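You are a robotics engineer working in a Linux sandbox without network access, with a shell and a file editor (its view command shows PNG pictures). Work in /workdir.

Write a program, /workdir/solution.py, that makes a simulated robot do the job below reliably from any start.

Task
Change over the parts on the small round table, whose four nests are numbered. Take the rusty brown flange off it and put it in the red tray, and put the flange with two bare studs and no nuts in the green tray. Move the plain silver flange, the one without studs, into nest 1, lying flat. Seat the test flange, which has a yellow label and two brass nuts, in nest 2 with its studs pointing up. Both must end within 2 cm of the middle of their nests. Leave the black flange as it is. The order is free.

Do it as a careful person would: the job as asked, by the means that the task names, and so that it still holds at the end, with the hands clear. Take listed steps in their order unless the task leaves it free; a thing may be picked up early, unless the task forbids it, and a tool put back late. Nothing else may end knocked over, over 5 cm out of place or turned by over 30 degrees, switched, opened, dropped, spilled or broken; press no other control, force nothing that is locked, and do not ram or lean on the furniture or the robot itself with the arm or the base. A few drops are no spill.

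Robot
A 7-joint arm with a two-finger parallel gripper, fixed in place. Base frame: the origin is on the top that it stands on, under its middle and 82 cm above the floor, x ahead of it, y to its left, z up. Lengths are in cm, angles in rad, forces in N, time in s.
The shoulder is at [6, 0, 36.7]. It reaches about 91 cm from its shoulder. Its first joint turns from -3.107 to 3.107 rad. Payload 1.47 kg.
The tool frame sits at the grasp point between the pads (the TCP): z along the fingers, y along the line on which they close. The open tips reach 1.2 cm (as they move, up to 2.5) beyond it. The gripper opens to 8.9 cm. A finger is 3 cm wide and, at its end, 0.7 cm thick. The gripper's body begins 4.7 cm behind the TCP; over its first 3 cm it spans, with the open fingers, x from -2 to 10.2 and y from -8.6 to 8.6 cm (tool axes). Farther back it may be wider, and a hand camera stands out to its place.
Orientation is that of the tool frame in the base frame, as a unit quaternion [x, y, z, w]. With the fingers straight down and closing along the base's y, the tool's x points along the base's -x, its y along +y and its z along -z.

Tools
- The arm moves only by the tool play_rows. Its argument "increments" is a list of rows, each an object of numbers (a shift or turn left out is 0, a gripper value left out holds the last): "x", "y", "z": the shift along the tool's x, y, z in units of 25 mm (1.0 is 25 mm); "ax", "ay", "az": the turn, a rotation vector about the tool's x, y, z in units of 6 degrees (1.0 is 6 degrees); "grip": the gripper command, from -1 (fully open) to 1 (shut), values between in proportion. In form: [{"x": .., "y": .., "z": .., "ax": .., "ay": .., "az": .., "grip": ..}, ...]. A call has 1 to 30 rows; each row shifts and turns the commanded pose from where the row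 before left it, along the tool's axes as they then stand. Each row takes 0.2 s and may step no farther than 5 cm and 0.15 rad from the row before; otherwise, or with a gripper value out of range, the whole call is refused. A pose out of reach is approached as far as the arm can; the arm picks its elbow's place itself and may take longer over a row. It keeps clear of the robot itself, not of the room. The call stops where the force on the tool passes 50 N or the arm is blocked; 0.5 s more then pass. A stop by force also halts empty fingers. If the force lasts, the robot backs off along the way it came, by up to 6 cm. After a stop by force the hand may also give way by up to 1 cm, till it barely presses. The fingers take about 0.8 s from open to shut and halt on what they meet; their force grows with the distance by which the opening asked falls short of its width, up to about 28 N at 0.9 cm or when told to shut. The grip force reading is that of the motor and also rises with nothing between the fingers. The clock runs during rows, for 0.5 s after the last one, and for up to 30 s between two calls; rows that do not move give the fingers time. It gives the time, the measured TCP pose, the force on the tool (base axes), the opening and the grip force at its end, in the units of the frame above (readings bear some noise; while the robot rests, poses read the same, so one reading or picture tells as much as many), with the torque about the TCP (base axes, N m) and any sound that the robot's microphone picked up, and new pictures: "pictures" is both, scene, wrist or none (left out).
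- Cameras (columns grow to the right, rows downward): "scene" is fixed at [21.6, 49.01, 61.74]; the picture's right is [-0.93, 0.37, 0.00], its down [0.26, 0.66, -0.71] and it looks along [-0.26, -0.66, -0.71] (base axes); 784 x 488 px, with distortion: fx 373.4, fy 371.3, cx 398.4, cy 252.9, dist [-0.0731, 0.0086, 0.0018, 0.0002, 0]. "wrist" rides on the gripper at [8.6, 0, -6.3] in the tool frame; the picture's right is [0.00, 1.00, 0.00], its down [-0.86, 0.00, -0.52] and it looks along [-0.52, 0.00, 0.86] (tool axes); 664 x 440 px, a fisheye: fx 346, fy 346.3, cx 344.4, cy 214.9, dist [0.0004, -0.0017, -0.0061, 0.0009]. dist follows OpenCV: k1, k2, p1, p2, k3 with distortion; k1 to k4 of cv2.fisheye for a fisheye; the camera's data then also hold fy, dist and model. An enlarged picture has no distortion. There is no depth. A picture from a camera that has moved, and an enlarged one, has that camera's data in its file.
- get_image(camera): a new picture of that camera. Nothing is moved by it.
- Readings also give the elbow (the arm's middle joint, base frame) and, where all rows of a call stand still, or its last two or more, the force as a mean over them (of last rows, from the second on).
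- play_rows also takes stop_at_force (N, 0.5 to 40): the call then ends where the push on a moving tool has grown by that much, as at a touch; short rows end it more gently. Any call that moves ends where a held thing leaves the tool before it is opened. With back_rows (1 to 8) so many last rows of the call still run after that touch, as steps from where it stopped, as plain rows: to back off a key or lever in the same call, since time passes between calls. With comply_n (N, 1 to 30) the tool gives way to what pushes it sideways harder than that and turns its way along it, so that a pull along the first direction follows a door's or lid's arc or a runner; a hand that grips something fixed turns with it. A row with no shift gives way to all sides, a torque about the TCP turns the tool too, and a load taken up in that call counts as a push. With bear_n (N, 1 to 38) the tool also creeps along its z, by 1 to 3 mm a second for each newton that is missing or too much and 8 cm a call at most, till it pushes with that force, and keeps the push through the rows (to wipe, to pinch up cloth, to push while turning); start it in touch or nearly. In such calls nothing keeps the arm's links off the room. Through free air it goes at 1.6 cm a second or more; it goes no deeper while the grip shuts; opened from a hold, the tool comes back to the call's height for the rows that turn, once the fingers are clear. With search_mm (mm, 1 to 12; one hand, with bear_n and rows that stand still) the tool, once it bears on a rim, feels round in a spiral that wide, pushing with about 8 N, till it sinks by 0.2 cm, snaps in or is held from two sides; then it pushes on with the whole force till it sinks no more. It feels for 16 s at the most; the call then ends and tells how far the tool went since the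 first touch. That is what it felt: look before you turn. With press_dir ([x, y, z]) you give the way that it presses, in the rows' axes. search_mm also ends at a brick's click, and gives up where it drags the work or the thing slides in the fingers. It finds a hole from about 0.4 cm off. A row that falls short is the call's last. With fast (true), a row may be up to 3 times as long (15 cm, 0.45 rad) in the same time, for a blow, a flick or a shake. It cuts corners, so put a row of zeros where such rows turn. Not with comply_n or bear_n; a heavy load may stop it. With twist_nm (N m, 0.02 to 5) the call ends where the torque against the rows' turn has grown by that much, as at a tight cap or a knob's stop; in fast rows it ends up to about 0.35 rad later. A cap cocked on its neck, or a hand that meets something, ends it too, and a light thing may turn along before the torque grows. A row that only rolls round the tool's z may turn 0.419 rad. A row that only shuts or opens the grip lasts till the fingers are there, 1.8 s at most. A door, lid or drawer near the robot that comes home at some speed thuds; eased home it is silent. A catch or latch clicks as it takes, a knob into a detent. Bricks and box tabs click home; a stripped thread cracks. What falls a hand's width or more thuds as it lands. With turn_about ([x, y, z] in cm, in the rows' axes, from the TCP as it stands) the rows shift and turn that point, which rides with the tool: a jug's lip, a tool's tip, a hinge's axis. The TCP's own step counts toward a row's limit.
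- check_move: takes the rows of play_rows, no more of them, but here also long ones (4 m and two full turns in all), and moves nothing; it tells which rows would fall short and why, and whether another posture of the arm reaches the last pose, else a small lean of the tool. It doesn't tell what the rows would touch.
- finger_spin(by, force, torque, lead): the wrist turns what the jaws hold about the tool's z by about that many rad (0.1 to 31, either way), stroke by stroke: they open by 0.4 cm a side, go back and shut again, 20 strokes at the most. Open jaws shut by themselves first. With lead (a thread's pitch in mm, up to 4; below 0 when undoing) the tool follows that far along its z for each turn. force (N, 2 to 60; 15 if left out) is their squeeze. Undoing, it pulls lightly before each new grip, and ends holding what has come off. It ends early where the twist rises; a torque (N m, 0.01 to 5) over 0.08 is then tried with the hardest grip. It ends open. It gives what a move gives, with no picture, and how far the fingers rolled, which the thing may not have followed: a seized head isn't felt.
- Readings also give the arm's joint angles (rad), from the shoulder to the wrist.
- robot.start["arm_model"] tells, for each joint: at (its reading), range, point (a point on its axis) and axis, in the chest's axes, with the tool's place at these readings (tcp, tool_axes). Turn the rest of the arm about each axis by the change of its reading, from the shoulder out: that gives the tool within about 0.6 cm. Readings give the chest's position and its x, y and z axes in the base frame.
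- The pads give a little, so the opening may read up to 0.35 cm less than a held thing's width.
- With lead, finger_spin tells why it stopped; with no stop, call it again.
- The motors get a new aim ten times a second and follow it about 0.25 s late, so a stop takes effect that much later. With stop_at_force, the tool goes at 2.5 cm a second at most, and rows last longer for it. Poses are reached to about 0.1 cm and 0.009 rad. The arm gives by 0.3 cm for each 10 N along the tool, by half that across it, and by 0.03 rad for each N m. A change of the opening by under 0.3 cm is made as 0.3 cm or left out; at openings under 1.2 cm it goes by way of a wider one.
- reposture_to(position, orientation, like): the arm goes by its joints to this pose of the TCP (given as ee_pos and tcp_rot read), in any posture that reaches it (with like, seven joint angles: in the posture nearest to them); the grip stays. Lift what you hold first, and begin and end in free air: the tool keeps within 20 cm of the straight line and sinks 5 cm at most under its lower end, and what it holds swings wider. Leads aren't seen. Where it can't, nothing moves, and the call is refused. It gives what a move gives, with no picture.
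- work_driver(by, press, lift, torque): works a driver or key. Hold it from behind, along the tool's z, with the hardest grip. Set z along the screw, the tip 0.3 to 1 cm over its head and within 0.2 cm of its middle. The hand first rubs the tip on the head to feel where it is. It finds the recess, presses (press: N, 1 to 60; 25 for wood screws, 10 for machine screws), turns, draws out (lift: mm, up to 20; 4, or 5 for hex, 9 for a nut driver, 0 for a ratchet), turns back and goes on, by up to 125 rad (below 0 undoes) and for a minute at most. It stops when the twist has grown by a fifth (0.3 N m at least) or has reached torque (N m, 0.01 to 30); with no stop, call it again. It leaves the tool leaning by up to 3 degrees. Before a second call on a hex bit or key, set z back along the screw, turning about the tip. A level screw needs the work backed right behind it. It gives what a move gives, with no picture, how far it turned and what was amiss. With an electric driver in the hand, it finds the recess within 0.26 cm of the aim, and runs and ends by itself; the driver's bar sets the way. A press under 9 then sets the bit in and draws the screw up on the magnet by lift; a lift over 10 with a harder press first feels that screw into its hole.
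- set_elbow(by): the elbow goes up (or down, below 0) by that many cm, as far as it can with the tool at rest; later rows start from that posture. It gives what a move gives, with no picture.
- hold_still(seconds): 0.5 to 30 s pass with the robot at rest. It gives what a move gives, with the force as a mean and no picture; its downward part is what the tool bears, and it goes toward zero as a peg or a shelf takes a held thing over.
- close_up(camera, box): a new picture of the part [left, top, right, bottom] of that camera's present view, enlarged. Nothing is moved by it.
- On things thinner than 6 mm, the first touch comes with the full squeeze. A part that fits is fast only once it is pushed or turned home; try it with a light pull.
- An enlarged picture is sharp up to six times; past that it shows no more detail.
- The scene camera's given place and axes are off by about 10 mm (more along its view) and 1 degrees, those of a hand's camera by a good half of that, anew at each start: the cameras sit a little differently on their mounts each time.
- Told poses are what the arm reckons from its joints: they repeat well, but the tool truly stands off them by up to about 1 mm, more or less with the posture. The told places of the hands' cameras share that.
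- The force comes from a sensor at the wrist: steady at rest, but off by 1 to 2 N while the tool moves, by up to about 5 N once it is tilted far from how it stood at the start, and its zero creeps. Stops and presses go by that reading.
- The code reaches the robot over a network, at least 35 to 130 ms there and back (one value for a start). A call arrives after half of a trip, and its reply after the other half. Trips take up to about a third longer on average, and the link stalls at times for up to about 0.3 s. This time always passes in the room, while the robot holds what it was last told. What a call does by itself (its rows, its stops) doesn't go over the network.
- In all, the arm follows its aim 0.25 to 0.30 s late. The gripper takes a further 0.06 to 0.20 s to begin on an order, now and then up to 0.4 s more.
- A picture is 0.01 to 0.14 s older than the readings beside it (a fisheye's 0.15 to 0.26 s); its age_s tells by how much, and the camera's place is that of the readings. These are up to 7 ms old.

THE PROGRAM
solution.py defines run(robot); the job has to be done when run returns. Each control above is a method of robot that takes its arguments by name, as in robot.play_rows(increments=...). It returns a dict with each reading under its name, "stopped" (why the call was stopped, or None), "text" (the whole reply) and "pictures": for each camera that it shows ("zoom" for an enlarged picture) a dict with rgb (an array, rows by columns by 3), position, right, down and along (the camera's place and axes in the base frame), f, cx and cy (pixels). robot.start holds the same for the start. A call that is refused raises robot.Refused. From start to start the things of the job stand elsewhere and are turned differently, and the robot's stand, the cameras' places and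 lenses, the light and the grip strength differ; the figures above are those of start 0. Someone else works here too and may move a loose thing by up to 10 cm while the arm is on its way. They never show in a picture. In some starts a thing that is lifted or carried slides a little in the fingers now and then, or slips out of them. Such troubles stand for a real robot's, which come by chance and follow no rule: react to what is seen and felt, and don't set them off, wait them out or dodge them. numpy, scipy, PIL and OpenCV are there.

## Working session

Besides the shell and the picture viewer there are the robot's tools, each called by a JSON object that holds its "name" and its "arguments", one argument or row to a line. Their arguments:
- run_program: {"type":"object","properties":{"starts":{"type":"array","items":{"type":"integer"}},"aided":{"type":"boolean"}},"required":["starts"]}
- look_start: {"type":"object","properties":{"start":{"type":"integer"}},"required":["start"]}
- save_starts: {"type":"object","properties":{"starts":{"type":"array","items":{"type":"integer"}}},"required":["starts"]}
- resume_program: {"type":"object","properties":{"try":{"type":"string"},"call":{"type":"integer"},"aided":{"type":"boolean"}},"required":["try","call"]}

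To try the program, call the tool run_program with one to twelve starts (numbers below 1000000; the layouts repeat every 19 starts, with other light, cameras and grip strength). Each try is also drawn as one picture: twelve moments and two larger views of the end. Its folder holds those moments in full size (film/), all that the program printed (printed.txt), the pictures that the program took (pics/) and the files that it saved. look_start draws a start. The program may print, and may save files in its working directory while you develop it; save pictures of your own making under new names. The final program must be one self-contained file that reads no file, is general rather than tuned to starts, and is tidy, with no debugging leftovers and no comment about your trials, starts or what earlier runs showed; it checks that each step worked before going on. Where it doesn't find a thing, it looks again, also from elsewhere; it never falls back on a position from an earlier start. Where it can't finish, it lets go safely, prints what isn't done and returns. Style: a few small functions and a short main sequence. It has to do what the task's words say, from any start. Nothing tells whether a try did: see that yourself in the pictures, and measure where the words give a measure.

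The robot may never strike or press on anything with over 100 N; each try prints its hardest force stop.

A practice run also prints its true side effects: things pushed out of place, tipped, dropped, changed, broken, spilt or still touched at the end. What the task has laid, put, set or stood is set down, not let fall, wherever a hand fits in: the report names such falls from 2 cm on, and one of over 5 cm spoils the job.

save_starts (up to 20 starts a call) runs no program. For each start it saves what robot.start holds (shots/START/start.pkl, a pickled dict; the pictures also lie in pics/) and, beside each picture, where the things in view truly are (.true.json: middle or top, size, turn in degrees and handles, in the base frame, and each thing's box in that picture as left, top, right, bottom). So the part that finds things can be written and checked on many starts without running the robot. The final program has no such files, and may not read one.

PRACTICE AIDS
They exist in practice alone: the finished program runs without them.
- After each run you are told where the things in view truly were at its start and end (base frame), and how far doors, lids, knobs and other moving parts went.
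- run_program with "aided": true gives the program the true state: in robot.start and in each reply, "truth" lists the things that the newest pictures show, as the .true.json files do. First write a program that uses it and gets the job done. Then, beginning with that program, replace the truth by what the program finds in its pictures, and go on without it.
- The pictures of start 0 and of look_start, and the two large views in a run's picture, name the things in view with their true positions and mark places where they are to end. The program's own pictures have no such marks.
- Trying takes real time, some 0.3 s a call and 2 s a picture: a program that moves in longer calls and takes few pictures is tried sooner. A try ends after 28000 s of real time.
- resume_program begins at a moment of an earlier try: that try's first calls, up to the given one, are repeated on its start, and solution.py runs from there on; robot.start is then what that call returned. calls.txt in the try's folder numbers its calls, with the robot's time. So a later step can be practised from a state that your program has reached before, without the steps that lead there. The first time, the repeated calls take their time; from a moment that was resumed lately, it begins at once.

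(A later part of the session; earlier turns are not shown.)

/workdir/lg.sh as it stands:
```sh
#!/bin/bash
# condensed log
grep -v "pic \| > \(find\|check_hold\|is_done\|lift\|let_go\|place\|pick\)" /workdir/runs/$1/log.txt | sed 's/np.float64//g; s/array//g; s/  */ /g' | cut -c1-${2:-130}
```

```bash
cd /workdir; cat src/a_geo.py src/g_arm.py
```

```text
"""Changes over the flanges on the round table.

The table, trays and flanges are found by laying edge models on the hand camera's pictures. Each flange is then
looked at, picked, set down by feel and looked at again; one that slips or was moved is searched for and taken anew.
Lengths are in cm, angles in rad, poses are 4x4 matrices in the base frame.
"""
import contextlib
import itertools

import cv2
import numpy as np
from numpy.linalg import inv, norm
from scipy.ndimage import maximum_filter1d
from scipy.optimize import least_squares
from scipy.spatial import KDTree
from scipy.spatial.transform import Rotation

JOBS = {"rusty flange": "red tray", "bare-studded flange": "green tray", "plain flange": "nest 1", "test flange": "nest 2"}
NESTS = {"nest 1": 1, "nest 2": 2}
TRAYS = {"red tray": (30.0, 22.0, 9.0), "green tray": (26.0, 19.0, 4.0)}
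STUDDED = ("bare-studded flange", "test flange")

# The parts. A flange's origin is the middle of its underside, with x along it; the table's x points to nest 1.
TABLE_Z, TABLE_R, NEST_R, TAG_R, TAG_SIZE, HUB_R, HUB_HEIGHT = 6.8, 19.0, 12.8, 6.6, 2.2, 3.0, 0.3
BLOCK_AT, BLOCK_SIZE, BLOCK_HEIGHT, TRAY_FLOOR = (3.77, 2.84), (2.8, 0.7), 0.4, 0.4
THICK, BODY_R, BORE_R, END_R, STUD_X, STUD_R, STUD_TOP, NUT_R, NUT_TOP = 0.6, 3.55, 2.28, 1.3, 4.6, 0.4, 3.4, 0.9, 1.4
FLANK = np.arcsin((BODY_R - END_R) / STUD_X)
# The station round the table, to keep clear of. Boxes are x, y, length, width and top, in the table's frame with tops
# counted from the bench; the sensor's are turned to midway between nests 2 and 3 and counted from the table's top.
BENCH, GREY_TRAY, CUP, CUP_R = (15, 0, 64, 92, 0), (-8.5, -36.5, 19, 26, 4), (10.5, 40.5, 5), 4.5
CONTROL_BOX = [(16.7, 25, 11.6, 12.2, 4.1), (18.4, 22.3, 3.8, 3.8, 6), (18.4, 28.4, 2.6, 2.6, 5.2)]
SCALE = [(-9.2, 37.5, 22.5, 19, 3.7), (-12.7, 37.5, 15, 18.5, 4.9), (-2, 42, 2.4, 7, 4.7)]
SENSOR_BOXES = [(18.4, 0, 8.6, 2.4, 2.9), (15.3, 0, 1.4, 1.4, 6.9), (19.6, 0, 7.2, 0.8, 8.4)]
PRESSES = (-12, 85, 26, 68, 40)
LOOKOUTS = np.array([(x, y, -TABLE_Z) for x in (2, 36) for y in (-34, 0, 34)])
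EQUIPMENT = [*CONTROL_BOX, *SCALE, PRESSES]

# The robot. A finger widens in steps: half its width, its thickness and how far behind the tip that begins.
SHOULDER, UPPER_ARM, FOREARM, WRIST_OFFSET, TOOL_LENGTH = np.array([6.0, 0.0, 36.7]), 29.77, 35.12, 7.6, 24.7
BASE_PLATE, POLE, CAMERA = (0, 4.25, 27, 33.5, 10), (-10.2, 16.9, 70), np.array([8.6, 0, -6.3])
PAD, SLACK, SQUEEZE, CRUISE = 1.5, 1.1, 1.3, TABLE_Z + STUD_TOP
FINGER = [(PAD, 0.75, 0), (PAD, 1.3, 0.8), (2, 2.7, 4), (2.6, 4.4, 5.7)]
PALM = [[-2.6, 2.6, -5.5, 5.5, -4.7], [0, 10.8, -1.9, 1.9, -5], [-4, 4, -6.5, 6.5, -7.7], [-6.7, 0, -1.9, 1.9, -7.6],
        [-5, 5, -6.5, 6.5, -13]]


class Trouble(Exception):
    """A step did not work out."""


class DeadEnd(Trouble):
    """A step that is not worth trying again at once."""


# ---------------------------------------------------------------- geometry

def frame(position=(0, 0, 0), rotvec=(0, 0, 0)):
    pose = np.eye(4)
    pose[:3, :3], pose[:3, 3] = Rotation.from_rotvec(rotvec).as_matrix(), position
    return pose


def flat(x=0, y=0, z=0, yaw=0):
    return frame((x, y, z), (0, 0, yaw))


def yaws(span, step):
    return np.array([flat(yaw=yaw) for yaw in np.radians(np.arange(0, span, step))])


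def apply(pose, points):
    return np.asarray(points) @ np.swapaxes(pose[..., :3, :3], -1, -2) + pose[..., None, :3, 3]


def wrap(angle):
    return (angle + np.pi) % (2 * np.pi) - np.pi


def heading(pose):
    return np.arctan2(pose[..., 1, 0], pose[..., 0, 0])


def bearing(pose):
    return np.arctan2(pose[..., 1, 3] - SHOULDER[1], pose[..., 0, 3] - SHOULDER[0])


def radius(pose):
    return norm(pose[..., :2, 3] - SHOULDER[:2], axis=-1)


def slant(pose):
    return np.arccos(np.clip(abs(pose[..., 2, 2]), 0, 1))


def unit(vector):
    return vector / (norm(vector, axis=-1, keepdims=True) + 1e-9)


def raised(pose, height):
    return flat(z=height) @ pose


def apart(a, b):
    return norm(a[:3, 3] - b[:3, 3])


def grid(length, width, step):
    x, y = np.meshgrid(*[np.linspace(-size / 2, size / 2, round(size / step) + 1) for size in (length, width)])
    return np.stack([x, y, 0 * x], -1)


def slab(x, y, length, width, top, step=1.5):
    return grid(length, width, step).reshape(-1, 3) + [x, y, top]


def loop(corners, step):
    """A closed polygon as short segments, an array of shape (n, 2, 3)."""
    corners = np.vstack([corners, corners[:1]])
    way = np.r_[0, np.cumsum(norm(np.diff(corners, axis=0), axis=1))]
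    count = round(way[-1] / step)
    at = (np.arange(count)[:, None] + [0.5, 0.55]) * way[-1] / count
    return np.stack([np.interp(at, way, corners[:, i]) for i in range(3)], -1)


def circle(r, centre=(0, 0, 0), step=0.3):
    angles = np.radians(np.arange(360))
    return loop(r * np.c_[np.cos(angles), np.sin(angles), 0 * angles] + centre, step)


def rectangle(length, width, step=0.3):
    return loop(np.array([[1, 1, 0], [-1, 1, 0], [-1, -1, 0], [1, -1, 0]]) * [length / 2, width / 2, 0], step)


def wall(outline, centre):
    """Points on an upright wall, whose top is the outline round centre."""
    return np.vstack([outline[:, 0] + centre - depth * UP for depth in np.arange(0, centre[2], 2)])


def hull(*outlines):
    points = np.vstack(outlines)[:, 0]
    return loop(points[cv2.convexHull(points[:, :2].astype("f4"), returnPoints=False)[:, 0]], 0.3)


def nest(number):
    return flat(yaw=(number - 1) * np.pi / 2) @ flat(NEST_R, yaw=np.pi / 2)


def tag(number):
    return nest(number) @ flat(y=NEST_R - TAG_R)


# Sets of poses to choose from, outlines to look for, and points on the things to keep clear of.
UP, DOWN = np.array([0.0, 0.0, 1.0]), frame(rotvec=(np.pi, 0, 0))
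TURNS, LIFTS = yaws(360, 30), np.array([flat(z=z) for z in np.arange(0, 6, 0.2) ** 2])
APPROACHES = np.array([flip @ frame(rotvec=(0, tilt, 0)) @ flat(aside) for flip in yaws(360, 180)
                       for tilt in np.radians([0, 8, -8, 16, -16, 23, -23, 30, -30, 38, -38, 46, -46, 52, -52])
                       for aside in (0, 0.5, -0.5, 1, -1, 1.35, -1.35)])
STUDS = np.array([[-STUD_X, 0, 0], [STUD_X, 0, 0]])
OUTLINE = hull(circle(BODY_R, step=0.05), *[circle(END_R, stud, 0.05) for stud in STUDS])
FLANGE = np.vstack([OUTLINE, circle(BORE_R)[:, ::-1]])
HOLES = np.vstack([circle(0.55, stud + THICK * UP, 0.15) for stud in STUDS])
STUD_TOPS = np.vstack([circle(STUD_R, stud + STUD_TOP * UP, 0.15) for stud in STUDS])
RINGS = np.vstack([circle(TABLE_R, step=0.6), circle(HUB_R, HUB_HEIGHT * UP)])
TAGS = np.vstack([apply(tag(n), rectangle(TAG_SIZE, TAG_SIZE, 0.275)) for n in (1, 2, 3, 4)])
BLOCKS = np.vstack([apply(nest(n) @ flat(i * BLOCK_AT[0], j * BLOCK_AT[1], 0, -i * j * FLANK), rectangle(*BLOCK_SIZE, 0.35))
                    for n in (1, 2, 3, 4) for i in (-1, 1) for j in (-1, 1)])
PLATE = np.vstack([FLANGE[:, 0], FLANGE[:, 0] + THICK * UP])
SHANKS = np.vstack([circle(r, stud + z * UP, 0.4)[:, 0] for stud in STUDS
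                    for r, z in ((NUT_R, NUT_TOP), (STUD_R, 2), (STUD_R, 2.7), (STUD_R, STUD_TOP))])
BULK = np.vstack([OUTLINE[::5, 0], STUDS + STUD_TOP * UP])
SENSOR = apply(flat(z=TABLE_Z, yaw=0.75 * np.pi), np.vstack([slab(*box, 0.75) for box in SENSOR_BOXES]))
FIXTURES = np.vstack([SENSOR, *[circle(r, TABLE_Z * UP, 1)[:, 0] for r in (TABLE_R, 17, 14, 11, 8, 5)],
                      circle(TABLE_R, (TABLE_Z - 1.3) * UP, 1)[:, 0], circle(HUB_R, (TABLE_Z + HUB_HEIGHT) * UP, 1)[:, 0],
                      BLOCKS[:, 0] + (TABLE_Z + BLOCK_HEIGHT) * UP, wall(circle(CUP_R, step=0.8), CUP),
                      wall(rectangle(*GREY_TRAY[2:4], 0.8), [*GREY_TRAY[:2], GREY_TRAY[4]]),
                      *[slab(*box, 1.3 if box[2] < 12 else 2.5) for box in EQUIPMENT],
                      wall(rectangle(*PRESSES[2:4], 3), [*PRESSES[:2], PRESSES[4]])[::2]]) - TABLE_Z * UP


def body(name):
    return np.vstack([PLATE, SHANKS]) if name in STUDDED else PLATE


def tip(opening):
    """How far the fingertips reach beyond the TCP."""
    return np.sqrt(5.5 ** 2 - (opening / 2 - 0.9) ** 2) - 2.95


def hand(width=2 * BODY_R, hold=None):
    """The hand round something of this width and the flange in it, as boxes in the tool frame: x range, y range, z reach."""
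    fingers = [[-half, half, *sorted([side * width / 2, side * ((width + SLACK) / 2 + thickness)]), tip(width) - back]
               for side in (-1, 1) for half, thickness, back in FINGER]
    load = [] if hold is None else [[x - 0.5, x + 0.5, y - 0.5, y + 0.5, z] for x, y, z in apply(hold, BULK)]
    return np.array(fingers + PALM + load)


# ---------------------------------------------------------------- the edges that a part shows to an eye

def facing(walls, eye):
    return np.cross(walls[:, 1] - walls[:, 0], eye - walls[:, 0])[:, 2] < 0


def silhouette(walls, height, eye):
    return walls + ~facing(walls, eye)[:, None, None] * height * UP


def table_edges(eye):
    return np.vstack([RINGS, TAGS, silhouette(BLOCKS, BLOCK_HEIGHT, eye)])


def flange_edges(eye):
    near, far = (THICK, 0) if eye[2] > 0 else (0, THICK)
    return np.vstack([FLANGE + near * UP, FLANGE[facing(FLANGE, eye)] + far * UP])


def hole_edges(eye):
    """The far rims of the bolt holes, which studs would hide."""
    return HOLES[~facing(HOLES, eye)]


def stud_edges(eye):
    shank = (np.arange(1.5, 3.2, 0.15)[:, None, None] + [[0], [0.02]]) * UP
    across = STUD_R * unit(np.cross(eye - STUDS, UP))
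    return np.vstack([STUD_TOPS, *[shank + foot for foot in (*STUDS + across, *STUDS - across)]])


def studded_edges(eye):
    return np.vstack([flange_edges(eye), stud_edges(eye)])


# ---------------------------------------------------------------- moving

class Arm:
    """The robot. asked is the opening last asked for, width that of the present grasp, and hold the pose of the
    gripped flange in the tool frame, or None."""

    def __init__(self, robot):
        self.robot, self.state, self.mount = robot, robot.start, np.eye(4)
        self.asked, self.width, self.hold = robot.start["opening"], 2 * BODY_R, None

    @property
    def pose(self):
        return frame(self.state["ee_pos"], Rotation.from_quat(self.state["tcp_rot"]).as_rotvec())

    def gripping(self):
        """Whether something keeps the fingers from shutting as far as they were told."""
        return self.state["opening"] > max(self.asked + 0.4, 0.15)

    def twisted(self):
        """Whether the arm has wound itself far from its upright posture."""
        return (np.abs(self.state["joint angles"][0:5:2]) > [2.4, 1.7, 1.7]).any()

    def play(self, poses, **options):
        """Goes through the poses and notices if the held flange is lost."""
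        rows = []
        for a, b in itertools.pairwise([self.pose, *poses, *[poses[-1]] * 3]):
            step = inv(a) @ b
            turn = Rotation.from_matrix(step[:3, :3]).as_rotvec(degrees=True) / 6
            rows.append(dict(zip(("x", "y", "z", "ax", "ay", "az"), map(float, [*step[:3, 3] / 2.5, *turn]))))
        for first in range(0, len(rows), 30):
            self.state = self.robot.play_rows(increments=rows[first:first + 30], **options)
            if self.hold is not None and ("left the tool" in (self.state["stopped"] or "") or not self.gripping()):
                self.hold = None
                raise Trouble("the flange slipped out")
            if self.state["stopped"] or "out of reach" in self.state["text"]:
                break

    def follow(self, poses):
        self.play(poses)
        if self.state["stopped"] or apart(self.pose, poses[-1]) > 1.5:
            raise Trouble(self.state["stopped"] or "the arm fell short")

    def feel(self, goal, step=2.0, force=4):
        """Goes straight towards goal till it touches something, and tells how far short it stopped."""
        self.play(line(self.pose, goal, step), stop_at_force=force)
        return apart(self.pose, goal)

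    def grip(self, opening):
        if abs(opening - self.asked) > 0.25:
            self.asked = opening
            self.state = self.robot.play_rows(increments=[{"grip": float(np.clip(1 - opening / 4.45, -1, 1))}])

    def release(self):
        """Opens the fingers a little wider than what is between them, and draws back."""
        self.hold = None
        self.grip(max(self.width, self.state["opening"] if self.gripping() else 0) + SLACK)
        self.feel(self.pose @ flat(z=-5), force=10)

    def unwind(self):
        """Goes up and into the posture in which the whole arm stands in one upright plane."""
        self.play(line(self.pose, raised(self.pose, max(36 - self.pose[2, 3], 0)), 3))
        turn = float(bearing(self.pose))
        goal = flat(*SHOULDER[:2], 40, turn) @ flat(40) @ DOWN
        with contextlib.suppress(self.robot.Refused):
            self.state = self.robot.reposture_to(position=goal[:3, 3].tolist(), like=[turn, -0.27, 0, 2.11, 0, 1.3, 0],
                                                 orientation=Rotation.from_matrix(goal[:3, :3]).as_quat().tolist())

    def look(self, table=None):
        return View(self.robot.get_image(camera="wrist")["pictures"]["wrist"], self.mount, table)
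```

```bash
cd /workdir; cat src/h_job.py
```

```text
# ---------------------------------------------------------------- the job

def travel(arm, scene, goal, without=None):
    arm.follow(route(arm.pose, goal, scene.obstacles(without=without), hand(arm.width, arm.hold)))


def look_at(arm, scene, target, distance, sides=(0,)):
    """Pictures of the target from above, turned to these sides, as far as the hand can go there."""
    views = []
    for pose in (viewpoint(scene, target, distance, side) for side in sides):
        if pose is not None:
            if arm.hold is None and arm.twisted():
                arm.unwind()
            travel(arm, scene, pose)
            if arm.hold is None:
                arm.width = 2 * BODY_R
                arm.grip(arm.width + SLACK)
            views.append(arm.look(scene.table))
    return views


def glimpses(arm, scene):
    """The pictures from the start, then new ones from high up all round."""
    yield from map(View, arm.robot.start["pictures"].values())
    for turn in (0, 0.8, -0.8, 1.6, -1.6):
        yield from look_at(arm, scene, (flat(*SHOULDER[:2], TABLE_Z, turn) @ flat(48))[:3, 3], 58)


def find_table(arm, scene):
    """Finds the table, calibrates the hand camera on it, reads its numbers and notes what else shows."""
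    for table, score in (table_in(view, (30, 0), 170) for view in glimpses(arm, scene)):
        if score < 0.35:
            continue
        views, outward = [], flat(yaw=bearing(table))[:3, 0]
        for distance, side in ((38, 0), (28, -1.3), (28, 1.3)):
            views += look_at(arm, scene, [*table[:2, 3], TABLE_Z] + 5 * side * outward, distance, [side])
        fits = [table_in(view, table[:3, 3], 20) for view in views]
        fits = [(view, pose) for view, (pose, score) in zip(views, fits) if score > 0.35]
        if len(fits) > 1:
            break
    else:
        raise DeadEnd("the round table is nowhere to be seen")
    views, poses = zip(*fits)
    arm.mount, table = calibrate(views, poses)
    views = [View(view.picture, arm.mount) for view in views]
    scene.table = max(table @ yaws(360, 90), key=lambda pose: legibility(views, pose))
    scene.white = np.median(views[0].sample(apply(table, grid(26, 26, 0.5))), (0, 1))
    for view, name in itertools.product(views[::-1], (*TRAYS, "test flange")):
        scene.note(name, [view], table[:3, 3], 110)
    scene.note_flanges(views, table[:3, 3], 40)


def find(arm, scene, name):
    """Looks for a tray or flange where it was last seen, then all round, and gives the close views that show it."""
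    close, sides = (42, [0]) if name in TRAYS else (24, [-1.1, 1.1])
    last = scene.things.get(name, scene.table)[:3, 3]
    looks = [(last, close, sides), (last, close + 6, [2.1, 0, -2.1][:2 * len(sides) - 1])] * (name in scene.things)
    sweep = sorted(apply(scene.table, LOOKOUTS), key=lambda place: norm(place - last))
    for target, distance, turns in looks + [(place, 45, [0]) for place in sweep]:
        for _ in range(3):
            views = look_at(arm, scene, target, distance, turns)
            score = scene.note(name, views, target, 1.5 * distance) if views else 0
            if not score:
                break
            seen = scene.things[name][:3, 3]
            if score > 0.4 and distance <= close + 6 and norm(seen - target) < close / 4:
                return views
            target, distance, turns = (seen, close, sides) if distance > close + 6 else (seen, distance, turns)
    raise DeadEnd(f"the {name} is nowhere to be seen within reach")


def inspect_goal(arm, scene, goal):
    """Looks where the tray stands now, or what lies in and round the nest."""
    if goal in TRAYS:
        find(arm, scene, goal)
    else:
        middle = (scene.table @ nest(NESTS[goal]))[:3, 3]
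        scene.note_flanges(look_at(arm, scene, middle, 26), middle, 30)


def pick(arm, scene, name):
    """Takes the flange, after a last look at it from just above, and lifts it clear."""
    flange, (grasp, arm.width) = scene.things[name], picking(scene, name)
    scene.failed_grasps.append(grasp)
    scene.handled.add(name)
    arm.grip(arm.width + SLACK)
    travel(arm, scene, grasp @ flat(z=-7))
    blocked, view = arm.feel(grasp @ flat(z=-1.3)) > 0.3, arm.look(scene.table)
    if abs(view.eye(flange)[2]) > 5 and not view.hidden(apply(flange, PLATE)).any():
        seen = flange_near([view], flange)
        if flange_score([view], seen) < 0.3 or apart(seen, flange) > 0.6 or abs(seen[:3, 0] @ flange[:3, 1]) > 0.08:
            raise Trouble(f"the {name} is no longer where it was")
    if blocked or arm.feel(grasp, 0.25) > 0.25:
        raise Trouble("the hand touched something on its way down")
    arm.grip(arm.width - SQUEEZE)
    if not -0.45 < arm.state["opening"] - arm.width < 0.7:
        raise Trouble(f"the fingers missed the {name}")
    scene.failed_grasps.pop()
    arm.hold = inv(arm.pose) @ flange


def lift(arm, scene, name):
    """Takes the held flange off what it lay on, and out from under any overhang."""
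    clear = way_out(arm.pose, scene.obstacles(scene.things[name][2, 3] + 1.6, name), hand(arm.width, arm.hold))
    for pose in (raised(arm.pose, 0.8), raised(clear, 0.5)):
        arm.feel(pose, force=15)


def check_hold(arm):
    """Measures how the flange sits in the fingers now, unless it is seen edge-on, and gives the picture."""
    view = arm.look()
    flange, score = held_flange(view, arm.pose, arm.hold)
    if score > 0.4 and abs(view.eye(flange)[2]) > 3:
        arm.hold = inv(arm.pose) @ flange
    return view


def lower(arm, scene, name):
    """Carries the held flange to just above its place, looking at it on the way; None where that is blocked."""
    def target():
        check_hold(arm)
        spot = placing(scene, name, arm.width, arm.hold, spots(scene, name))[0]
        if spot is None:
            raise Trouble(f"there is no way to set the {name} down")
        return spot

    spot, rim = target(), TRAYS[JOBS[name]][2] if JOBS[name] in TRAYS else 0
    hover = 1.8 if apart(arm.pose @ arm.hold, spot) < 17 else max(STUD_TOP, rim - spot[2, 3]) + 0.5
    travel(arm, scene, raised(spot @ inv(arm.hold), hover), name)
    spot = target()
    down = spot @ inv(arm.hold)
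    if apart(arm.pose, down) > arm.pose[2, 3] - down[2, 3] + 0.3:
        travel(arm, scene, raised(down, arm.pose[2, 3] - down[2, 3]), name)
    return spot if arm.feel(raised(down, 1.2)) < 0.5 else None


def place(arm, scene, name):
    """Sets the held flange down by feel, after a last look at how it stands to the table."""
    for _ in range(3):
        spot = lower(arm, scene, name)
        if spot is not None:
            break
        inspect_goal(arm, scene, JOBS[name])
    else:
        raise Trouble(f"something is in the way at {JOBS[name]}")
    view = check_hold(arm)
    if spot[2, 3] > TABLE_Z - 0.1:
        spot = refine([view], table_edges, scene.table, [0.1, 0.1, 1e-3, 1e-4, 1e-4, 0.01]) @ inv(scene.table) @ spot
    arm.feel(raised(spot @ inv(arm.hold), 1), 0.5)
    arm.feel(raised(arm.pose, -2), 0.12, 3)
    (scene.fallen.add if slant(spot) > 0.1 else scene.fallen.discard)(name)
    scene.things[name] = spot
    arm.release()


def is_done(arm, scene, name):
    """Looks whether the flange lies in its tray, or flat between the blocks of its nest."""
    if name in scene.fallen:
        return False
    goal, views = JOBS[name], find(arm, scene, name)
    if goal in TRAYS:
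        find(arm, scene, goal)
        x, y, z = (inv(scene.things[goal]) @ scene.things[name])[:3, 3]
        return bool(abs(x) < TRAYS[goal][0] / 2 - 3 and abs(y) < TRAYS[goal][1] / 2 - 3 and z < 1.5)
    table = refine(views, table_edges, scene.table, [0.1, 0.1, 1e-3, 1e-4, 1e-4, 0.01])
    seat = inv(table @ nest(NESTS[goal])) @ scene.things[name]
    print("   seat", np.round([*seat[:3, 3], np.degrees(np.arcsin(seat[1, 0])), np.degrees(np.arccos(seat[2, 2]))], 2))  # DEV
    return bool(norm(seat[:2, 3]) < 0.6 and abs(seat[1, 0]) < 0.13 and seat[2, 3] < 0.25 and seat[2, 2] > np.cos(0.045))


def transfer(arm, scene, name):
    """Moves one flange to its goal, or to a better place to take it from; if that fails, puts it back."""
    inspect_goal(arm, scene, JOBS[name])
    find(arm, scene, name)
    pick(arm, scene, name)
    origin = arm.pose
    try:
        lift(arm, scene, name)
        place(arm, scene, name)
    except Trouble:
        scene.fallen.add(name)
        if arm.hold is not None:
            with contextlib.suppress(Trouble):
                travel(arm, scene, raised(origin, 2), name)
        scene.things[name] = flat(*arm.pose[:2, 3], scene.floor_at(arm.pose[:3, 3]))
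        raise
    return is_done(arm, scene, name)


def let_go(arm):
    """Sets down whatever is still held, opens the hand and takes it up out of the way."""
    if arm.hold is not None:
        with contextlib.suppress(Trouble):
            arm.feel(raised(arm.pose, -arm.pose[2, 3]), 0.5, 3)
    arm.release()
    arm.unwind()


def attempt(tries, step, arm, *arguments):
    """Runs a step till it works, letting go after any trouble, and tells whether it did."""
    for _ in range(tries):
        try:
            if step(arm, *arguments) is not False:
                return True
        except (Trouble, arm.robot.Refused) as trouble:
            print(f"Trouble: {trouble}")
            let_go(arm)
            if isinstance(trouble, DeadEnd):
                break
    return False


def change_over(arm, scene):
    """Moves the flanges in turn, then checks all of them and goes over the rest again; gives those not in place."""
    undone = list(JOBS)
    for _ in range(3):
        for name in undone:
            attempt(12, transfer, arm, scene, name)
        undone = [name for name in JOBS if not attempt(1, is_done, arm, scene, name)]
        if not undone:
            break
    return undone


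def run(robot):
    arm, scene = Arm(robot), Scene()
    arm.unwind()
    undone = change_over(arm, scene) if attempt(2, find_table, arm, scene) else list(JOBS)
    arm.unwind()
    for name in undone:
        print(f"Not done: the {name} has not been set down in {JOBS[name]}.")
    if not undone:
        print("All four flanges are in place.")
```

```bash
cd /workdir; cat src/f_plan.py
```

```text
# ---------------------------------------------------------------- planning

def reachable(poses):
    back = SHOULDER - poses[..., :3, 3] + TOOL_LENGTH * poses[..., :3, 2]
    axial = (back * poses[..., :3, 2]).sum(-1)
    span = np.hypot(axial, np.sqrt((back ** 2).sum(-1) - axial ** 2) - WRIST_OFFSET)
    return (span < UPPER_ARM + FOREARM - 0.6) & (span > 14) & (abs(wrap(heading(poses) - bearing(poses))) < 2.4)


def clearance(poses, points, boxes):
    """For each pose, about how far the boxes stay from the points; a gap below counts threefold."""
    places = poses[:, :2, 3]
    points = points[((points[:, :2] > places.min(0) - 22) & (points[:, :2] < places.max(0) + 22)).all(1)]
    x, y, z = np.moveaxis(apply(inv(poses).astype("f4"), points.astype("f4")), -1, 0)
    return np.min([np.maximum.reduce([x0 - x, x - x1, y0 - y, y - y1, 3 * (z - z1)]).min(-1, initial=9)
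                   for x0, x1, y0, y1, z1 in boxes.astype("f4")], 0)


def lowest(poses, boxes):
    return apply(poses, np.vstack([boxes[:, [x, y, 4]] for x in (0, 1) for y in (2, 3)]))[..., 2].min(-1)


def strain(poses):
    """A cost for each tool pose: low with the hand pointing down and the wrist straight, infinite out of reach."""
    cost = 3 * slant(poses) + 0.1 * wrap(heading(poses) - bearing(poses)) ** 2
    return np.where(reachable(poses) & (poses[:, 2, 2] < -0.55), cost, np.inf)


def crowding(pose, points, boxes):
    """A cost for how near the boxes come to the points, infinite where they go well into them."""
    gap = clearance(pose[None], points, boxes)[0]
    return 10 * max(0.6 - gap, 0) ** 2 + 15 * (gap < 0.05) if gap > -0.8 else np.inf


def cheapest(costs, extra, limit=np.inf):
    """The index and the total of the least sum of a cost and extra(index, what it may add), which is slow."""
    best = None
    for i in np.argsort(costs):
        if costs[i] >= limit:
            break
        total = costs[i] + extra(i, limit - costs[i])
        if total < limit:
            best, limit = i, total - 0.05
    return best, np.inf if best is None else limit


def viewpoint(scene, target, distance, side):
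    """A tool pose that has the target in the middle of the hand camera's picture, or None."""
    back = flat(yaw=side) @ DOWN @ frame(distance * np.array([0.42, 0, -0.91]) - CAMERA)
    poses = np.array([flat(*target, bearing(frame(target))) @ frame(rotvec=(0, -tilt, 0)) @ back
                      for tilt in np.radians([0, -10, -20, *range(5, 80, 5)])])
    free = reachable(poses) & (clearance(poses, scene.obstacles(), hand()) > 2) & (radius(poses) > 17)
    return poses[free.argmax()] if free.any() else None


def pinches(name):
    """Pairs of points on the flange that the pads can close on, each with a cost."""
    for turn in np.radians([0, -9, 9, -18, 18, -26, 26]):
        yield apply(flat(z=THICK / 2, yaw=turn), [[0, -BODY_R, 0], [0, BODY_R, 0]]), 0.5 * abs(turn)
    for turn in yaws(360, 22.5):
        x, y, _ = apply(inv(turn), OUTLINE[:, 0]).T
        rim, bore = x[abs(y) < PAD].max(), np.sqrt(BORE_R ** 2 - PAD ** 2)
        yield apply(turn, [[bore, 0, THICK / 2], [rim, 0, THICK / 2]]), max(3, 2.5 * (rim - bore) - 3)
        yield apply(turn, [[rim - 0.5, 0, 0], [rim - 0.5, 0, THICK]]), 3
    for stud, turn in itertools.product(STUDS[:2 * (name in STUDDED)], yaws(180, 30)):
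        yield apply(turn, [[0, -STUD_R, STUD_TOP], [0, STUD_R, STUD_TOP]]) + stud, 4


def grasps(flange, pinch, floor):
    """Tool poses that close on the pinch, reaching as far past it as the floor allows, with a cost for each."""
    ends = apply(flange, pinch)
    y, width = unit(ends[1] - ends[0]), norm(ends[1] - ends[0])
    x = unit(np.cross(UP, y) + [1e-6, 0, 0])
    middle = frame(ends.mean(0))
    middle[:3, :3] = np.transpose([x, y, np.cross(x, y)])
    poses = middle @ APPROACHES @ flat(z=-tip(width))
    poses, aside = np.vstack([poses, poses]), np.tile(norm(APPROACHES[:, :3, 3], axis=1), 2)
    room = lowest(poses, hand(width)) - floor - np.repeat([-0.1, BLOCK_HEIGHT + 0.02], len(APPROACHES))
    depth = np.minimum(room / np.maximum(-poses[:, 2, 2], 0.1), 1.3)
    poses[:, :3, 3] += depth[:, None] * poses[:, :3, 2]
    cost = strain(poses) + 0.3 * aside ** 2 + 10 * np.maximum(0.65 - depth, 0) ** 2 + 0.3 * (1.3 - depth)
    if BORE_R / 2 < width < 2 * BODY_R - 0.1:
        cost += 12 * slant(inv(flange) @ poses)
    return [(pose, width, c) for pose, c in zip(poses[depth > -0.1], cost[depth > -0.1]) if c < np.inf]


def open_places(scene, name, base, box, floor, step):
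    """Poses on the floor of a box that leave room round the flange, with a cost for the narrow ones."""
    places = apply(base, slab(*box[:4], 0, step)) * [1, 1, 0] + floor * UP
    room = KDTree(scene.obstacles(floor + 0.1, name)[:, :2]).query(places[:, :2])[0]
    return [(frame(place) @ turn, 0.1 * max(10 - gap, 0) ** 2)
            for place, gap in zip(places, room) if gap > 6.6 for turn in TURNS]


def room_on_table(scene, name, pose):
    return KDTree(scene.obstacles(TABLE_Z + BLOCK_HEIGHT + 0.05, name)).query(apply(pose, PLATE))[0].min()


def goal_spots(scene, name):
    """Level poses at the flange's goal, with the cost of each and of each cm that it would fall there."""
    goal = JOBS[name]
    if goal in TRAYS:
        box = (0, 0, TRAYS[goal][0] - 14, TRAYS[goal][1] - 14)
        return [(pose, cost, 1) for pose, cost in open_places(scene, name, scene.things[goal], box, TRAY_FLOOR, 2)]
    seat = scene.table @ nest(NESTS[goal])
    if room_on_table(scene, name, seat) < 0.45:
        return []
    return [(seat @ flat(z=z, yaw=yaw), 2 * z, 8) for z in (0, 0.55) for yaw in (0, np.pi)]


def spots(scene, name):
    """The spots at the goal and at the stops where a flange is taken afresh: the table's hub, which allows a deeper
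    hold before the high carry to a tray, and the open bench."""
    options, here, hub = goal_spots(scene, name), scene.things[name], raised(scene.table, HUB_HEIGHT)
    if not options:
        raise DeadEnd(f"there is no room in {JOBS[name]}")
    if JOBS[name] in TRAYS and 1 < apart(here, hub) < TABLE_R:
        options += [(pose, -4, 1) for pose in hub @ TURNS if room_on_table(scene, name, pose) > 1]
    options += [(pose, 8 + 2 * cost + 0.06 * apart(pose, here) + 0.3 * max(abs(radius(pose) - 50) - 24, 0), 1)
                for pose, cost in open_places(scene, name, scene.table, BENCH, 0, 4) if scene.floor_at(pose[:3, 3]) == 0]
    return [np.array(column) for column in zip(*options)]


def placing(scene, name, width, hold, options, limit=np.inf):
    """The best pose in which to let go of the flange, and its cost. It leans where the hand can't lay it flat."""
    (places, costs, care), boxes, axis = options, hand(width), unit(np.cross(UP, inv(hold)[:3, 2]))
    poses, totals, points = [], [], scene.obstacles(without=name)
    for lean in (0, 0.35, 0.7, 1.05, 2.4)[:1 + 4 * (abs(hold[2, 2]) < 0.99 or hold[2, 2] > 0)]:
        turn = frame(rotvec=lean * axis)
        rest = raised(turn, -min(apply(turn, BULK)[:, 2].min(), lowest(turn @ inv(hold), boxes)))
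        poses.append(places @ rest)
        totals.append(costs + care * (rest[2, 3] + 2 * (width < 1.5)) + lean ** 3 + strain(poses[-1] @ inv(hold)))
    poses = np.vstack(poses)

    def crowded(i, _):
        return crowding(poses[i] @ inv(hold), points[points[:, 2] > places[i % len(places), 2, 3] + 0.1], boxes)

    best, cost = cheapest(np.concatenate(totals), crowded, limit)
    return None if best is None else poses[best], cost


def picking(scene, name):
    """The tool pose and width of the grasp that best suits both the flange's place and its goal."""
    flange, options = scene.things[name], spots(scene, name)
    floor = scene.floor_at(flange[:3, 3])
    points, own = scene.obstacles(floor + 0.1, name), apply(flange, body(name))
    poses, widths, costs = map(np.array, zip(*[(pose, width, cost + more) for pinch, more in pinches(name)
                                               for pose, width, cost in grasps(flange, pinch, floor)], (flange, 1, np.inf)))
    for failed in scene.failed_grasps:
        costs += 4 * (abs(poses - failed)[:, :3] < [0.2, 0.2, 0.2, 0.8]).all((1, 2))

    def rest(i, limit):
        boxes = hand(widths[i])
        cost = crowding(poses[i], points, boxes) if clearance(poses[i][None], own, boxes)[0] > -0.15 else np.inf
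        if cost >= limit:
            return np.inf
        return cost + placing(scene, name, widths[i], inv(poses[i]) @ flange, options, limit - cost)[1]

    best = cheapest(costs, rest)[0]
    print("   grasp cost", None if best is None else (round(widths[best], 1), round(costs[best], 1), np.round([*poses[best][:3, 3], np.degrees(wrap(heading(poses[best]) - bearing(poses[best]))), *np.degrees(np.arcsin(poses[best][2, :2]))], 1)))  # DEV
    if best is None:
        raise DeadEnd(f"the hand can't get at the {name}")
    return poses[best], widths[best]


def way_out(tool, points, boxes):
    """The tool pose just above this one from which hand and flange can go straight up, clear of overhangs."""
    shifts = np.array([flat(*shift) for shift in slab(0, 0, 16, 16, 0.8, 1)])
    gap = np.min([clearance(raised(shifts @ tool, height), points, boxes) for height in (0, 3, 6)], 0)
    cost = norm(shifts[:, :2, 3], axis=1) + 8 * np.maximum(0.8 - gap, 0) + 99 * ~reachable(shifts @ tool)
    return shifts[cost.argmin()] @ tool


def line(start, goal, step):
    turn = Rotation.from_matrix(start[:3, :3].T @ goal[:3, :3]).as_rotvec()
    count = int(max(apart(start, goal) / step, norm(turn) / 0.13)) + 1
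    return [frame((goal - start)[:3, 3] * part) @ start @ frame(rotvec=turn * part)
            for part in np.linspace(0, 1, count + 1)[1:]]


def arc(start, goal):
    """A way round the robot."""
    def polar(pose):
        local = inv(flat(*SHOULDER, bearing(pose))) @ pose @ DOWN
        return np.r_[bearing(pose), local[:3, 3], Rotation.from_matrix(local[:3, :3]).as_rotvec()]

    a, b = polar(start), polar(goal)
    swing = abs(b[0] - a[0])
    count = int(max((swing * max(a[1], b[1]) + norm((b - a)[1:4])) / 4.2, (swing + norm((b - a)[4:])) / 0.128)) + 1
    return [flat(*SHOULDER, q[0]) @ frame(q[1:4], q[4:]) @ DOWN for q in np.linspace(a, b, count + 1)[1:]]


def route(start, goal, points, boxes):
    """A short straight way if that is free, else one up, across and down, everywhere as low as is safe."""
    def safe_lift(pose):
        poses = LIFTS @ pose
        cost = np.maximum(1.5 - clearance(raised(poses, -2), points, boxes), 0) + 5 * ~reachable(poses)
        return LIFTS[np.argmin(cost + 0.01 * LIFTS[:, 2, 3]), 2, 3]

    direct = line(start, goal, 2)
    if len(direct) < 10 and clearance(raised(np.array(direct), -0.6), points, boxes).min() > 0.5:
        return direct
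    ends = [raised(pose, max(CRUISE - lowest(pose, boxes), 0)) for pose in (start, goal)]
    across = [ends[0], *arc(*ends)]
    way = [start, *map(raised, across, maximum_filter1d([safe_lift(pose) for pose in across], 3)), goal]
    return [pose for leg in itertools.pairwise(way) for pose in line(*leg, 4.6)]
```

```bash
cd /workdir; python audit.py runs/020_* 2>&1 | tail -60; cat audit.py | head -40
```

```text
Traceback (most recent call last):
  File "/workdir/audit.py", line 4, in <module>
    lines=open(f'/workdir/runs/{run}/log.txt').read().split('\n'); inplace=False; felt=None; cur=None
          ~~~~^^^^^^^^^^^^^^^^^^^^^^^^^^^^^^^^
FileNotFoundError: [Errno 2] No such file or directory: '/workdir/runs/runs/020_start208/log.txt'
import sys,re,ast,numpy as np
for run in sys.argv[1:]:
    last,why,name,out={}, {}, None, []
    lines=open(f'/workdir/runs/{run}/log.txt').read().split('\n'); inplace=False; felt=None; cur=None
    for l in lines:
        t=l[:5].strip()
        m=re.search(r"> (\w+) \['(.*?)'\]",l)
        if m:
            if inplace and m[1] in('is_done',):
                if felt is None or not 0.2<felt<1.6: out.append(f"t{t} {cur} set down, felt {felt}")
                inplace=False
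            if m[1]=='find': name=m[2]
            if m[1]=='pick': cur=m[2]
            if m[1]=='place': why[m[2]]='place'; inplace=True; felt=None
        m=re.search(r"felt short ([\d.]+)",l)
        if m and inplace and (felt is None or float(m[1])>0.2): felt=float(m[1])
        if 'Trouble' in l:
            inplace=False
            if 'slipped' in l: why[cur]='slip'
            elif 'no longer' in l: why[cur]='moved'
            else: out.append(l.strip()[:90])
        if 'Traceback' in l: out.append('CRASH')
        m=re.search(r"\s find (\[.*\])",l)
        if m:
            p=np.array(ast.literal_eval(m[1])[:3])
            if name in last:
                d=np.linalg.norm(p-last[name]); w=why.get(name)
                if d>1 and w is None or w=='moved' and not 1<d<10.8: out.append(f"t{t} {name} jumped {d:.1f} ({w})")
            last[name]=p; why.pop(name,None)
        m=re.search(r"seat \[(.*)\]",l)
        if m:
            s=[float(x) for x in m[1].split()]
            if np.hypot(*s[:2])<8 and (np.hypot(*s[:2])>.45 or s[4]>2.3 or s[2]>.2): out.append(f"t{t} seat {s}")
    print(run,'; '.join(out))
```

```bash
cd /workdir; ./lg.sh 020_start213 170 | awk '{print}' | sed -n '1,400p' | tail -150
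```

```text
 19 find_table ([41.59, -2.64, 6.8, 179.86, 0.0], ([ 0.5 , -0.11, 0.34]), {'green tray': [27.42, 38.02, 0.0, 97.05, 0.0], 'red tray': [4.2, -44.83, 0.0, 26.62, 0.0], 'bla
 34 find [2.72, -37.69, 0.0, 14.57, 0.0]
 47 find [32.28, 1.36, 6.82, 158.53, 0.82]
 47 grasp cost ((7.1), (1.0), ([ 32.3, 1.3, 8.6, -24.4, 0. , -0.4]))
 60 ! stopped in row 4: the held thing left the tool; the commanded pose is now the measured one [] [32.43, 1.34, 9.7] [-0.4, 0.2, 1.1] [0.279, -0.044, -0.241, 2.971, -0.
 60 Trouble: the flange slipped out
 75 find [2.75, -37.77, 0.0, 14.45, 0.0]
 87 find [32.04, 0.73, 6.98, 157.5, 1.59]
 87 grasp cost ((7.1), (0.6), ([ 32.1, 0.8, 8.7, -24.1, 0. , 1.2]))
 102 check_hold ([-0.09, 0.11, 1.73, -179.56, 1.58], 7.12, [0.0, -0.5, -1.7])
 107 ! stopped in row 18: the held thing left the tool; the commanded pose is now the measured one [] [41.52, -2.6, 10.88] [0.1, -0.2, 0.0] [0.157, 0.131, -0.216, 2.667, 
 107 Trouble: the flange slipped out
 122 find [2.74, -37.77, 0.0, 14.46, 0.0]
 133 find [42.04, -3.18, 7.1, 61.87, 1.02]
 133 grasp cost ((7.1), (0.7), ([ 42.1, -3.2, 8.7, -87.1, 0. , 1. ]))
 151 check_hold ([-0.06, -0.07, 1.6, -153.68, 0.75], 7.16, [0.1, -0.2, -1.7])
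 157 check_hold ([-0.12, -0.13, 1.61, -156.64, 0.94], 7.12, [0.0, -0.3, -1.5])
 162 check_hold ([-0.12, -0.15, 1.62, -156.96, 0.61], 7.12, [0.1, -0.4, -1.7])
 166 felt short 0.96 [-1.4, -38.77, 2.31] [0.3, -0.6, -1.3]
 178 find [-1.21, -38.79, 0.38, 30.59, 0.46]
 181 find [2.75, -37.77, 0.0, 14.41, 0.0]
 181 is_done True
 191 find [27.56, 37.8, 0.0, 97.02, 0.0]
 203 find [44.69, -12.25, 7.06, 89.77, 4.32]
 203 grasp cost ((7.1), (1.3), ([ 44.6, -12.3, 8.8, -46.5, 0. , -2.9]))
 218 check_hold ([-0.18, 0.01, 1.78, -153.51, 1.86], 7.16, [0.0, 0.1, -2.5])
 222 ! stopped in row 14: the held thing left the tool; the commanded pose is now the measured one [] [41.82, -2.65, 10.88] [0.0, -0.3, 0.0] [-0.038, 0.147, -0.035, 2.628
 222 Trouble: the flange slipped out
 235 find [27.56, 37.78, 0.0, 97.01, 0.0]
 246 find [41.51, -2.71, 7.11, 153.97, 0.8]
 246 grasp cost ((7.1), (0.2), ([ 41.5, -2.7, 8.6, -21.6, 0. , -0.5]))
 261 check_hold ([-0.11, 0.08, 1.53, -179.5, 0.44], 7.08, [0.5, -0.4, -2.4])
 266 check_hold ([-0.27, 0.12, 1.53, -179.82, 0.35], 7.08, [0.0, -0.4, -2.2])
 268 check_hold ([-0.28, 0.14, 1.56, -179.96, 0.19], 7.08, [0.3, -0.2, -2.3])
 273 felt short 0.91 [27.66, 38.12, 2.3] [-0.2, -0.5, -2.2]
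 285 find [27.74, 37.89, 0.43, 59.98, 0.3]
 289 find [27.56, 37.77, 0.0, 97.05, 0.0]
 289 is_done True
 304 find [38.39, 12.15, 6.79, -0.37, 0.57]
 304 grasp cost ((7.1), (1.6), ([38.8, 12.4, 8.6, 5. , -0. , 0.5]))
 318 check_hold ([-0.68, 0.17, 1.88, 27.75, 0.14], 7.16, [0.0, -0.5, -1.8])
 320 ! stopped in row 5: the held thing left the tool; the commanded pose is now the measured one [] [37.5, 8.0, 12.35] [0.1, -0.3, 0.4] [0.183, -0.007, 0.065, 2.772, -0.
 320 Trouble: the flange slipped out
 340 find [37.34, 10.63, 7.11, -3.23, 0.44]
 340 grasp cost ((7.1), (2.8), ([ 37.3, 10.6, 9.1, -22. , -0. , 0.4]))
 355 check_hold ([-0.06, 0.12, 2.05, 0.37, 0.67], 7.08, [0.1, -0.5, -1.9])
 357 ! stopped in row 8: the held thing left the tool; the commanded pose is now the measured one [] [33.87, 2.99, 12.29] [0.4, -0.4, 0.2] [0.052, -0.133, 0.063, 2.92, -0
 357 Trouble: the flange slipped out
 377 find [34.79, 3.98, 6.74, 143.73, 0.19]
 377 grasp cost ((2.3), (4.4), ([34.4, 6.8, 9.3, -4.8, -0. , 0.2]))
 392 check_hold ([-0.06, 2.99, 2.54, -136.87, 1.08], 2.44, [0.3, -0.1, -1.6])
 396 check_hold ([0.0, 2.88, 2.56, -136.99, 1.19], 2.44, [0.3, 0.0, -2.0])
 397 check_hold ([0.03, 2.89, 2.56, -137.0, 1.15], 2.44, [0.3, -0.2, -1.8])
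 402 ! stopped in row 15: the force on the tool passed its limit at 50 N (the readings are from after the stop); the commanded pose is now the measured one [] [30.87, -0.
 402 felt short 0.77 [30.87, -0.66, 9.69] [-0.3, -0.5, -2.0]
 416 find [28.99, -2.63, 6.74, 90.26, 0.97]
 416 seat [-0.01 0.16 -0.06 -0.39 0.97]
 416 is_done True
 455 ! None ["out of reach, approached as far as the arm can: row 8 (row 8: the arm would meet the robot's body; short by 3.3 cm and 0.087 rad)"] [15.51, 38.93, 34.34] [0
 455 Trouble: the arm fell short
 515 find [7.71, 36.25, -0.01, 89.74, 0.25]
 515 grasp cost ((7.1), (1.2), ([ 7.7, 36.3, 1.8, -6.6, -0. , 0.2]))
 528 felt short 0.18 [7.7, 36.11, 2.61] [0.3, -0.5, -2.5]
 530 check_hold ([-0.17, 0.1, 1.89, -10.12, 0.61], 7.25, [-0.2, -0.6, -2.4])
 535 check_hold ([0.11, 0.15, 1.82, -9.1, 1.75], 7.25, [0.0, -0.7, -2.3])
 538 check_hold ([0.11, 0.16, 1.85, -10.23, 1.7], 7.25, [-0.1, -0.6, -2.2])
 542 felt short 0.94 [41.48, -15.21, 8.8] [0.1, -0.6, -2.1]
 560 find [41.69, -15.38, 6.83, -1.07, 0.57]
 560 seat [ 0.11 0.03 0.03 -0.96 0.57]
 560 is_done True
 585 find [-1.21, -38.77, 0.38, 30.57, 0.33]
 589 find [2.72, -37.76, 0.0, 14.45, 0.0]
 589 is_done True
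 603 find [27.74, 37.86, 0.43, 59.96, 0.28]
 607 find [27.55, 37.8, 0.0, 97.05, 0.0]
 607 is_done True
 620 find [28.99, -2.64, 6.78, 89.9, 0.69]
 620 seat [-0.01 0.16 -0.02 -0.03 0.69]
 620 is_done True
 631 find [41.69, -15.37, 6.81, -1.11, 0.51]
 631 seat [ 0.12 0.03 0.01 -1. 0.51]
 631 is_done True
 636 All four flanges are in place.
```

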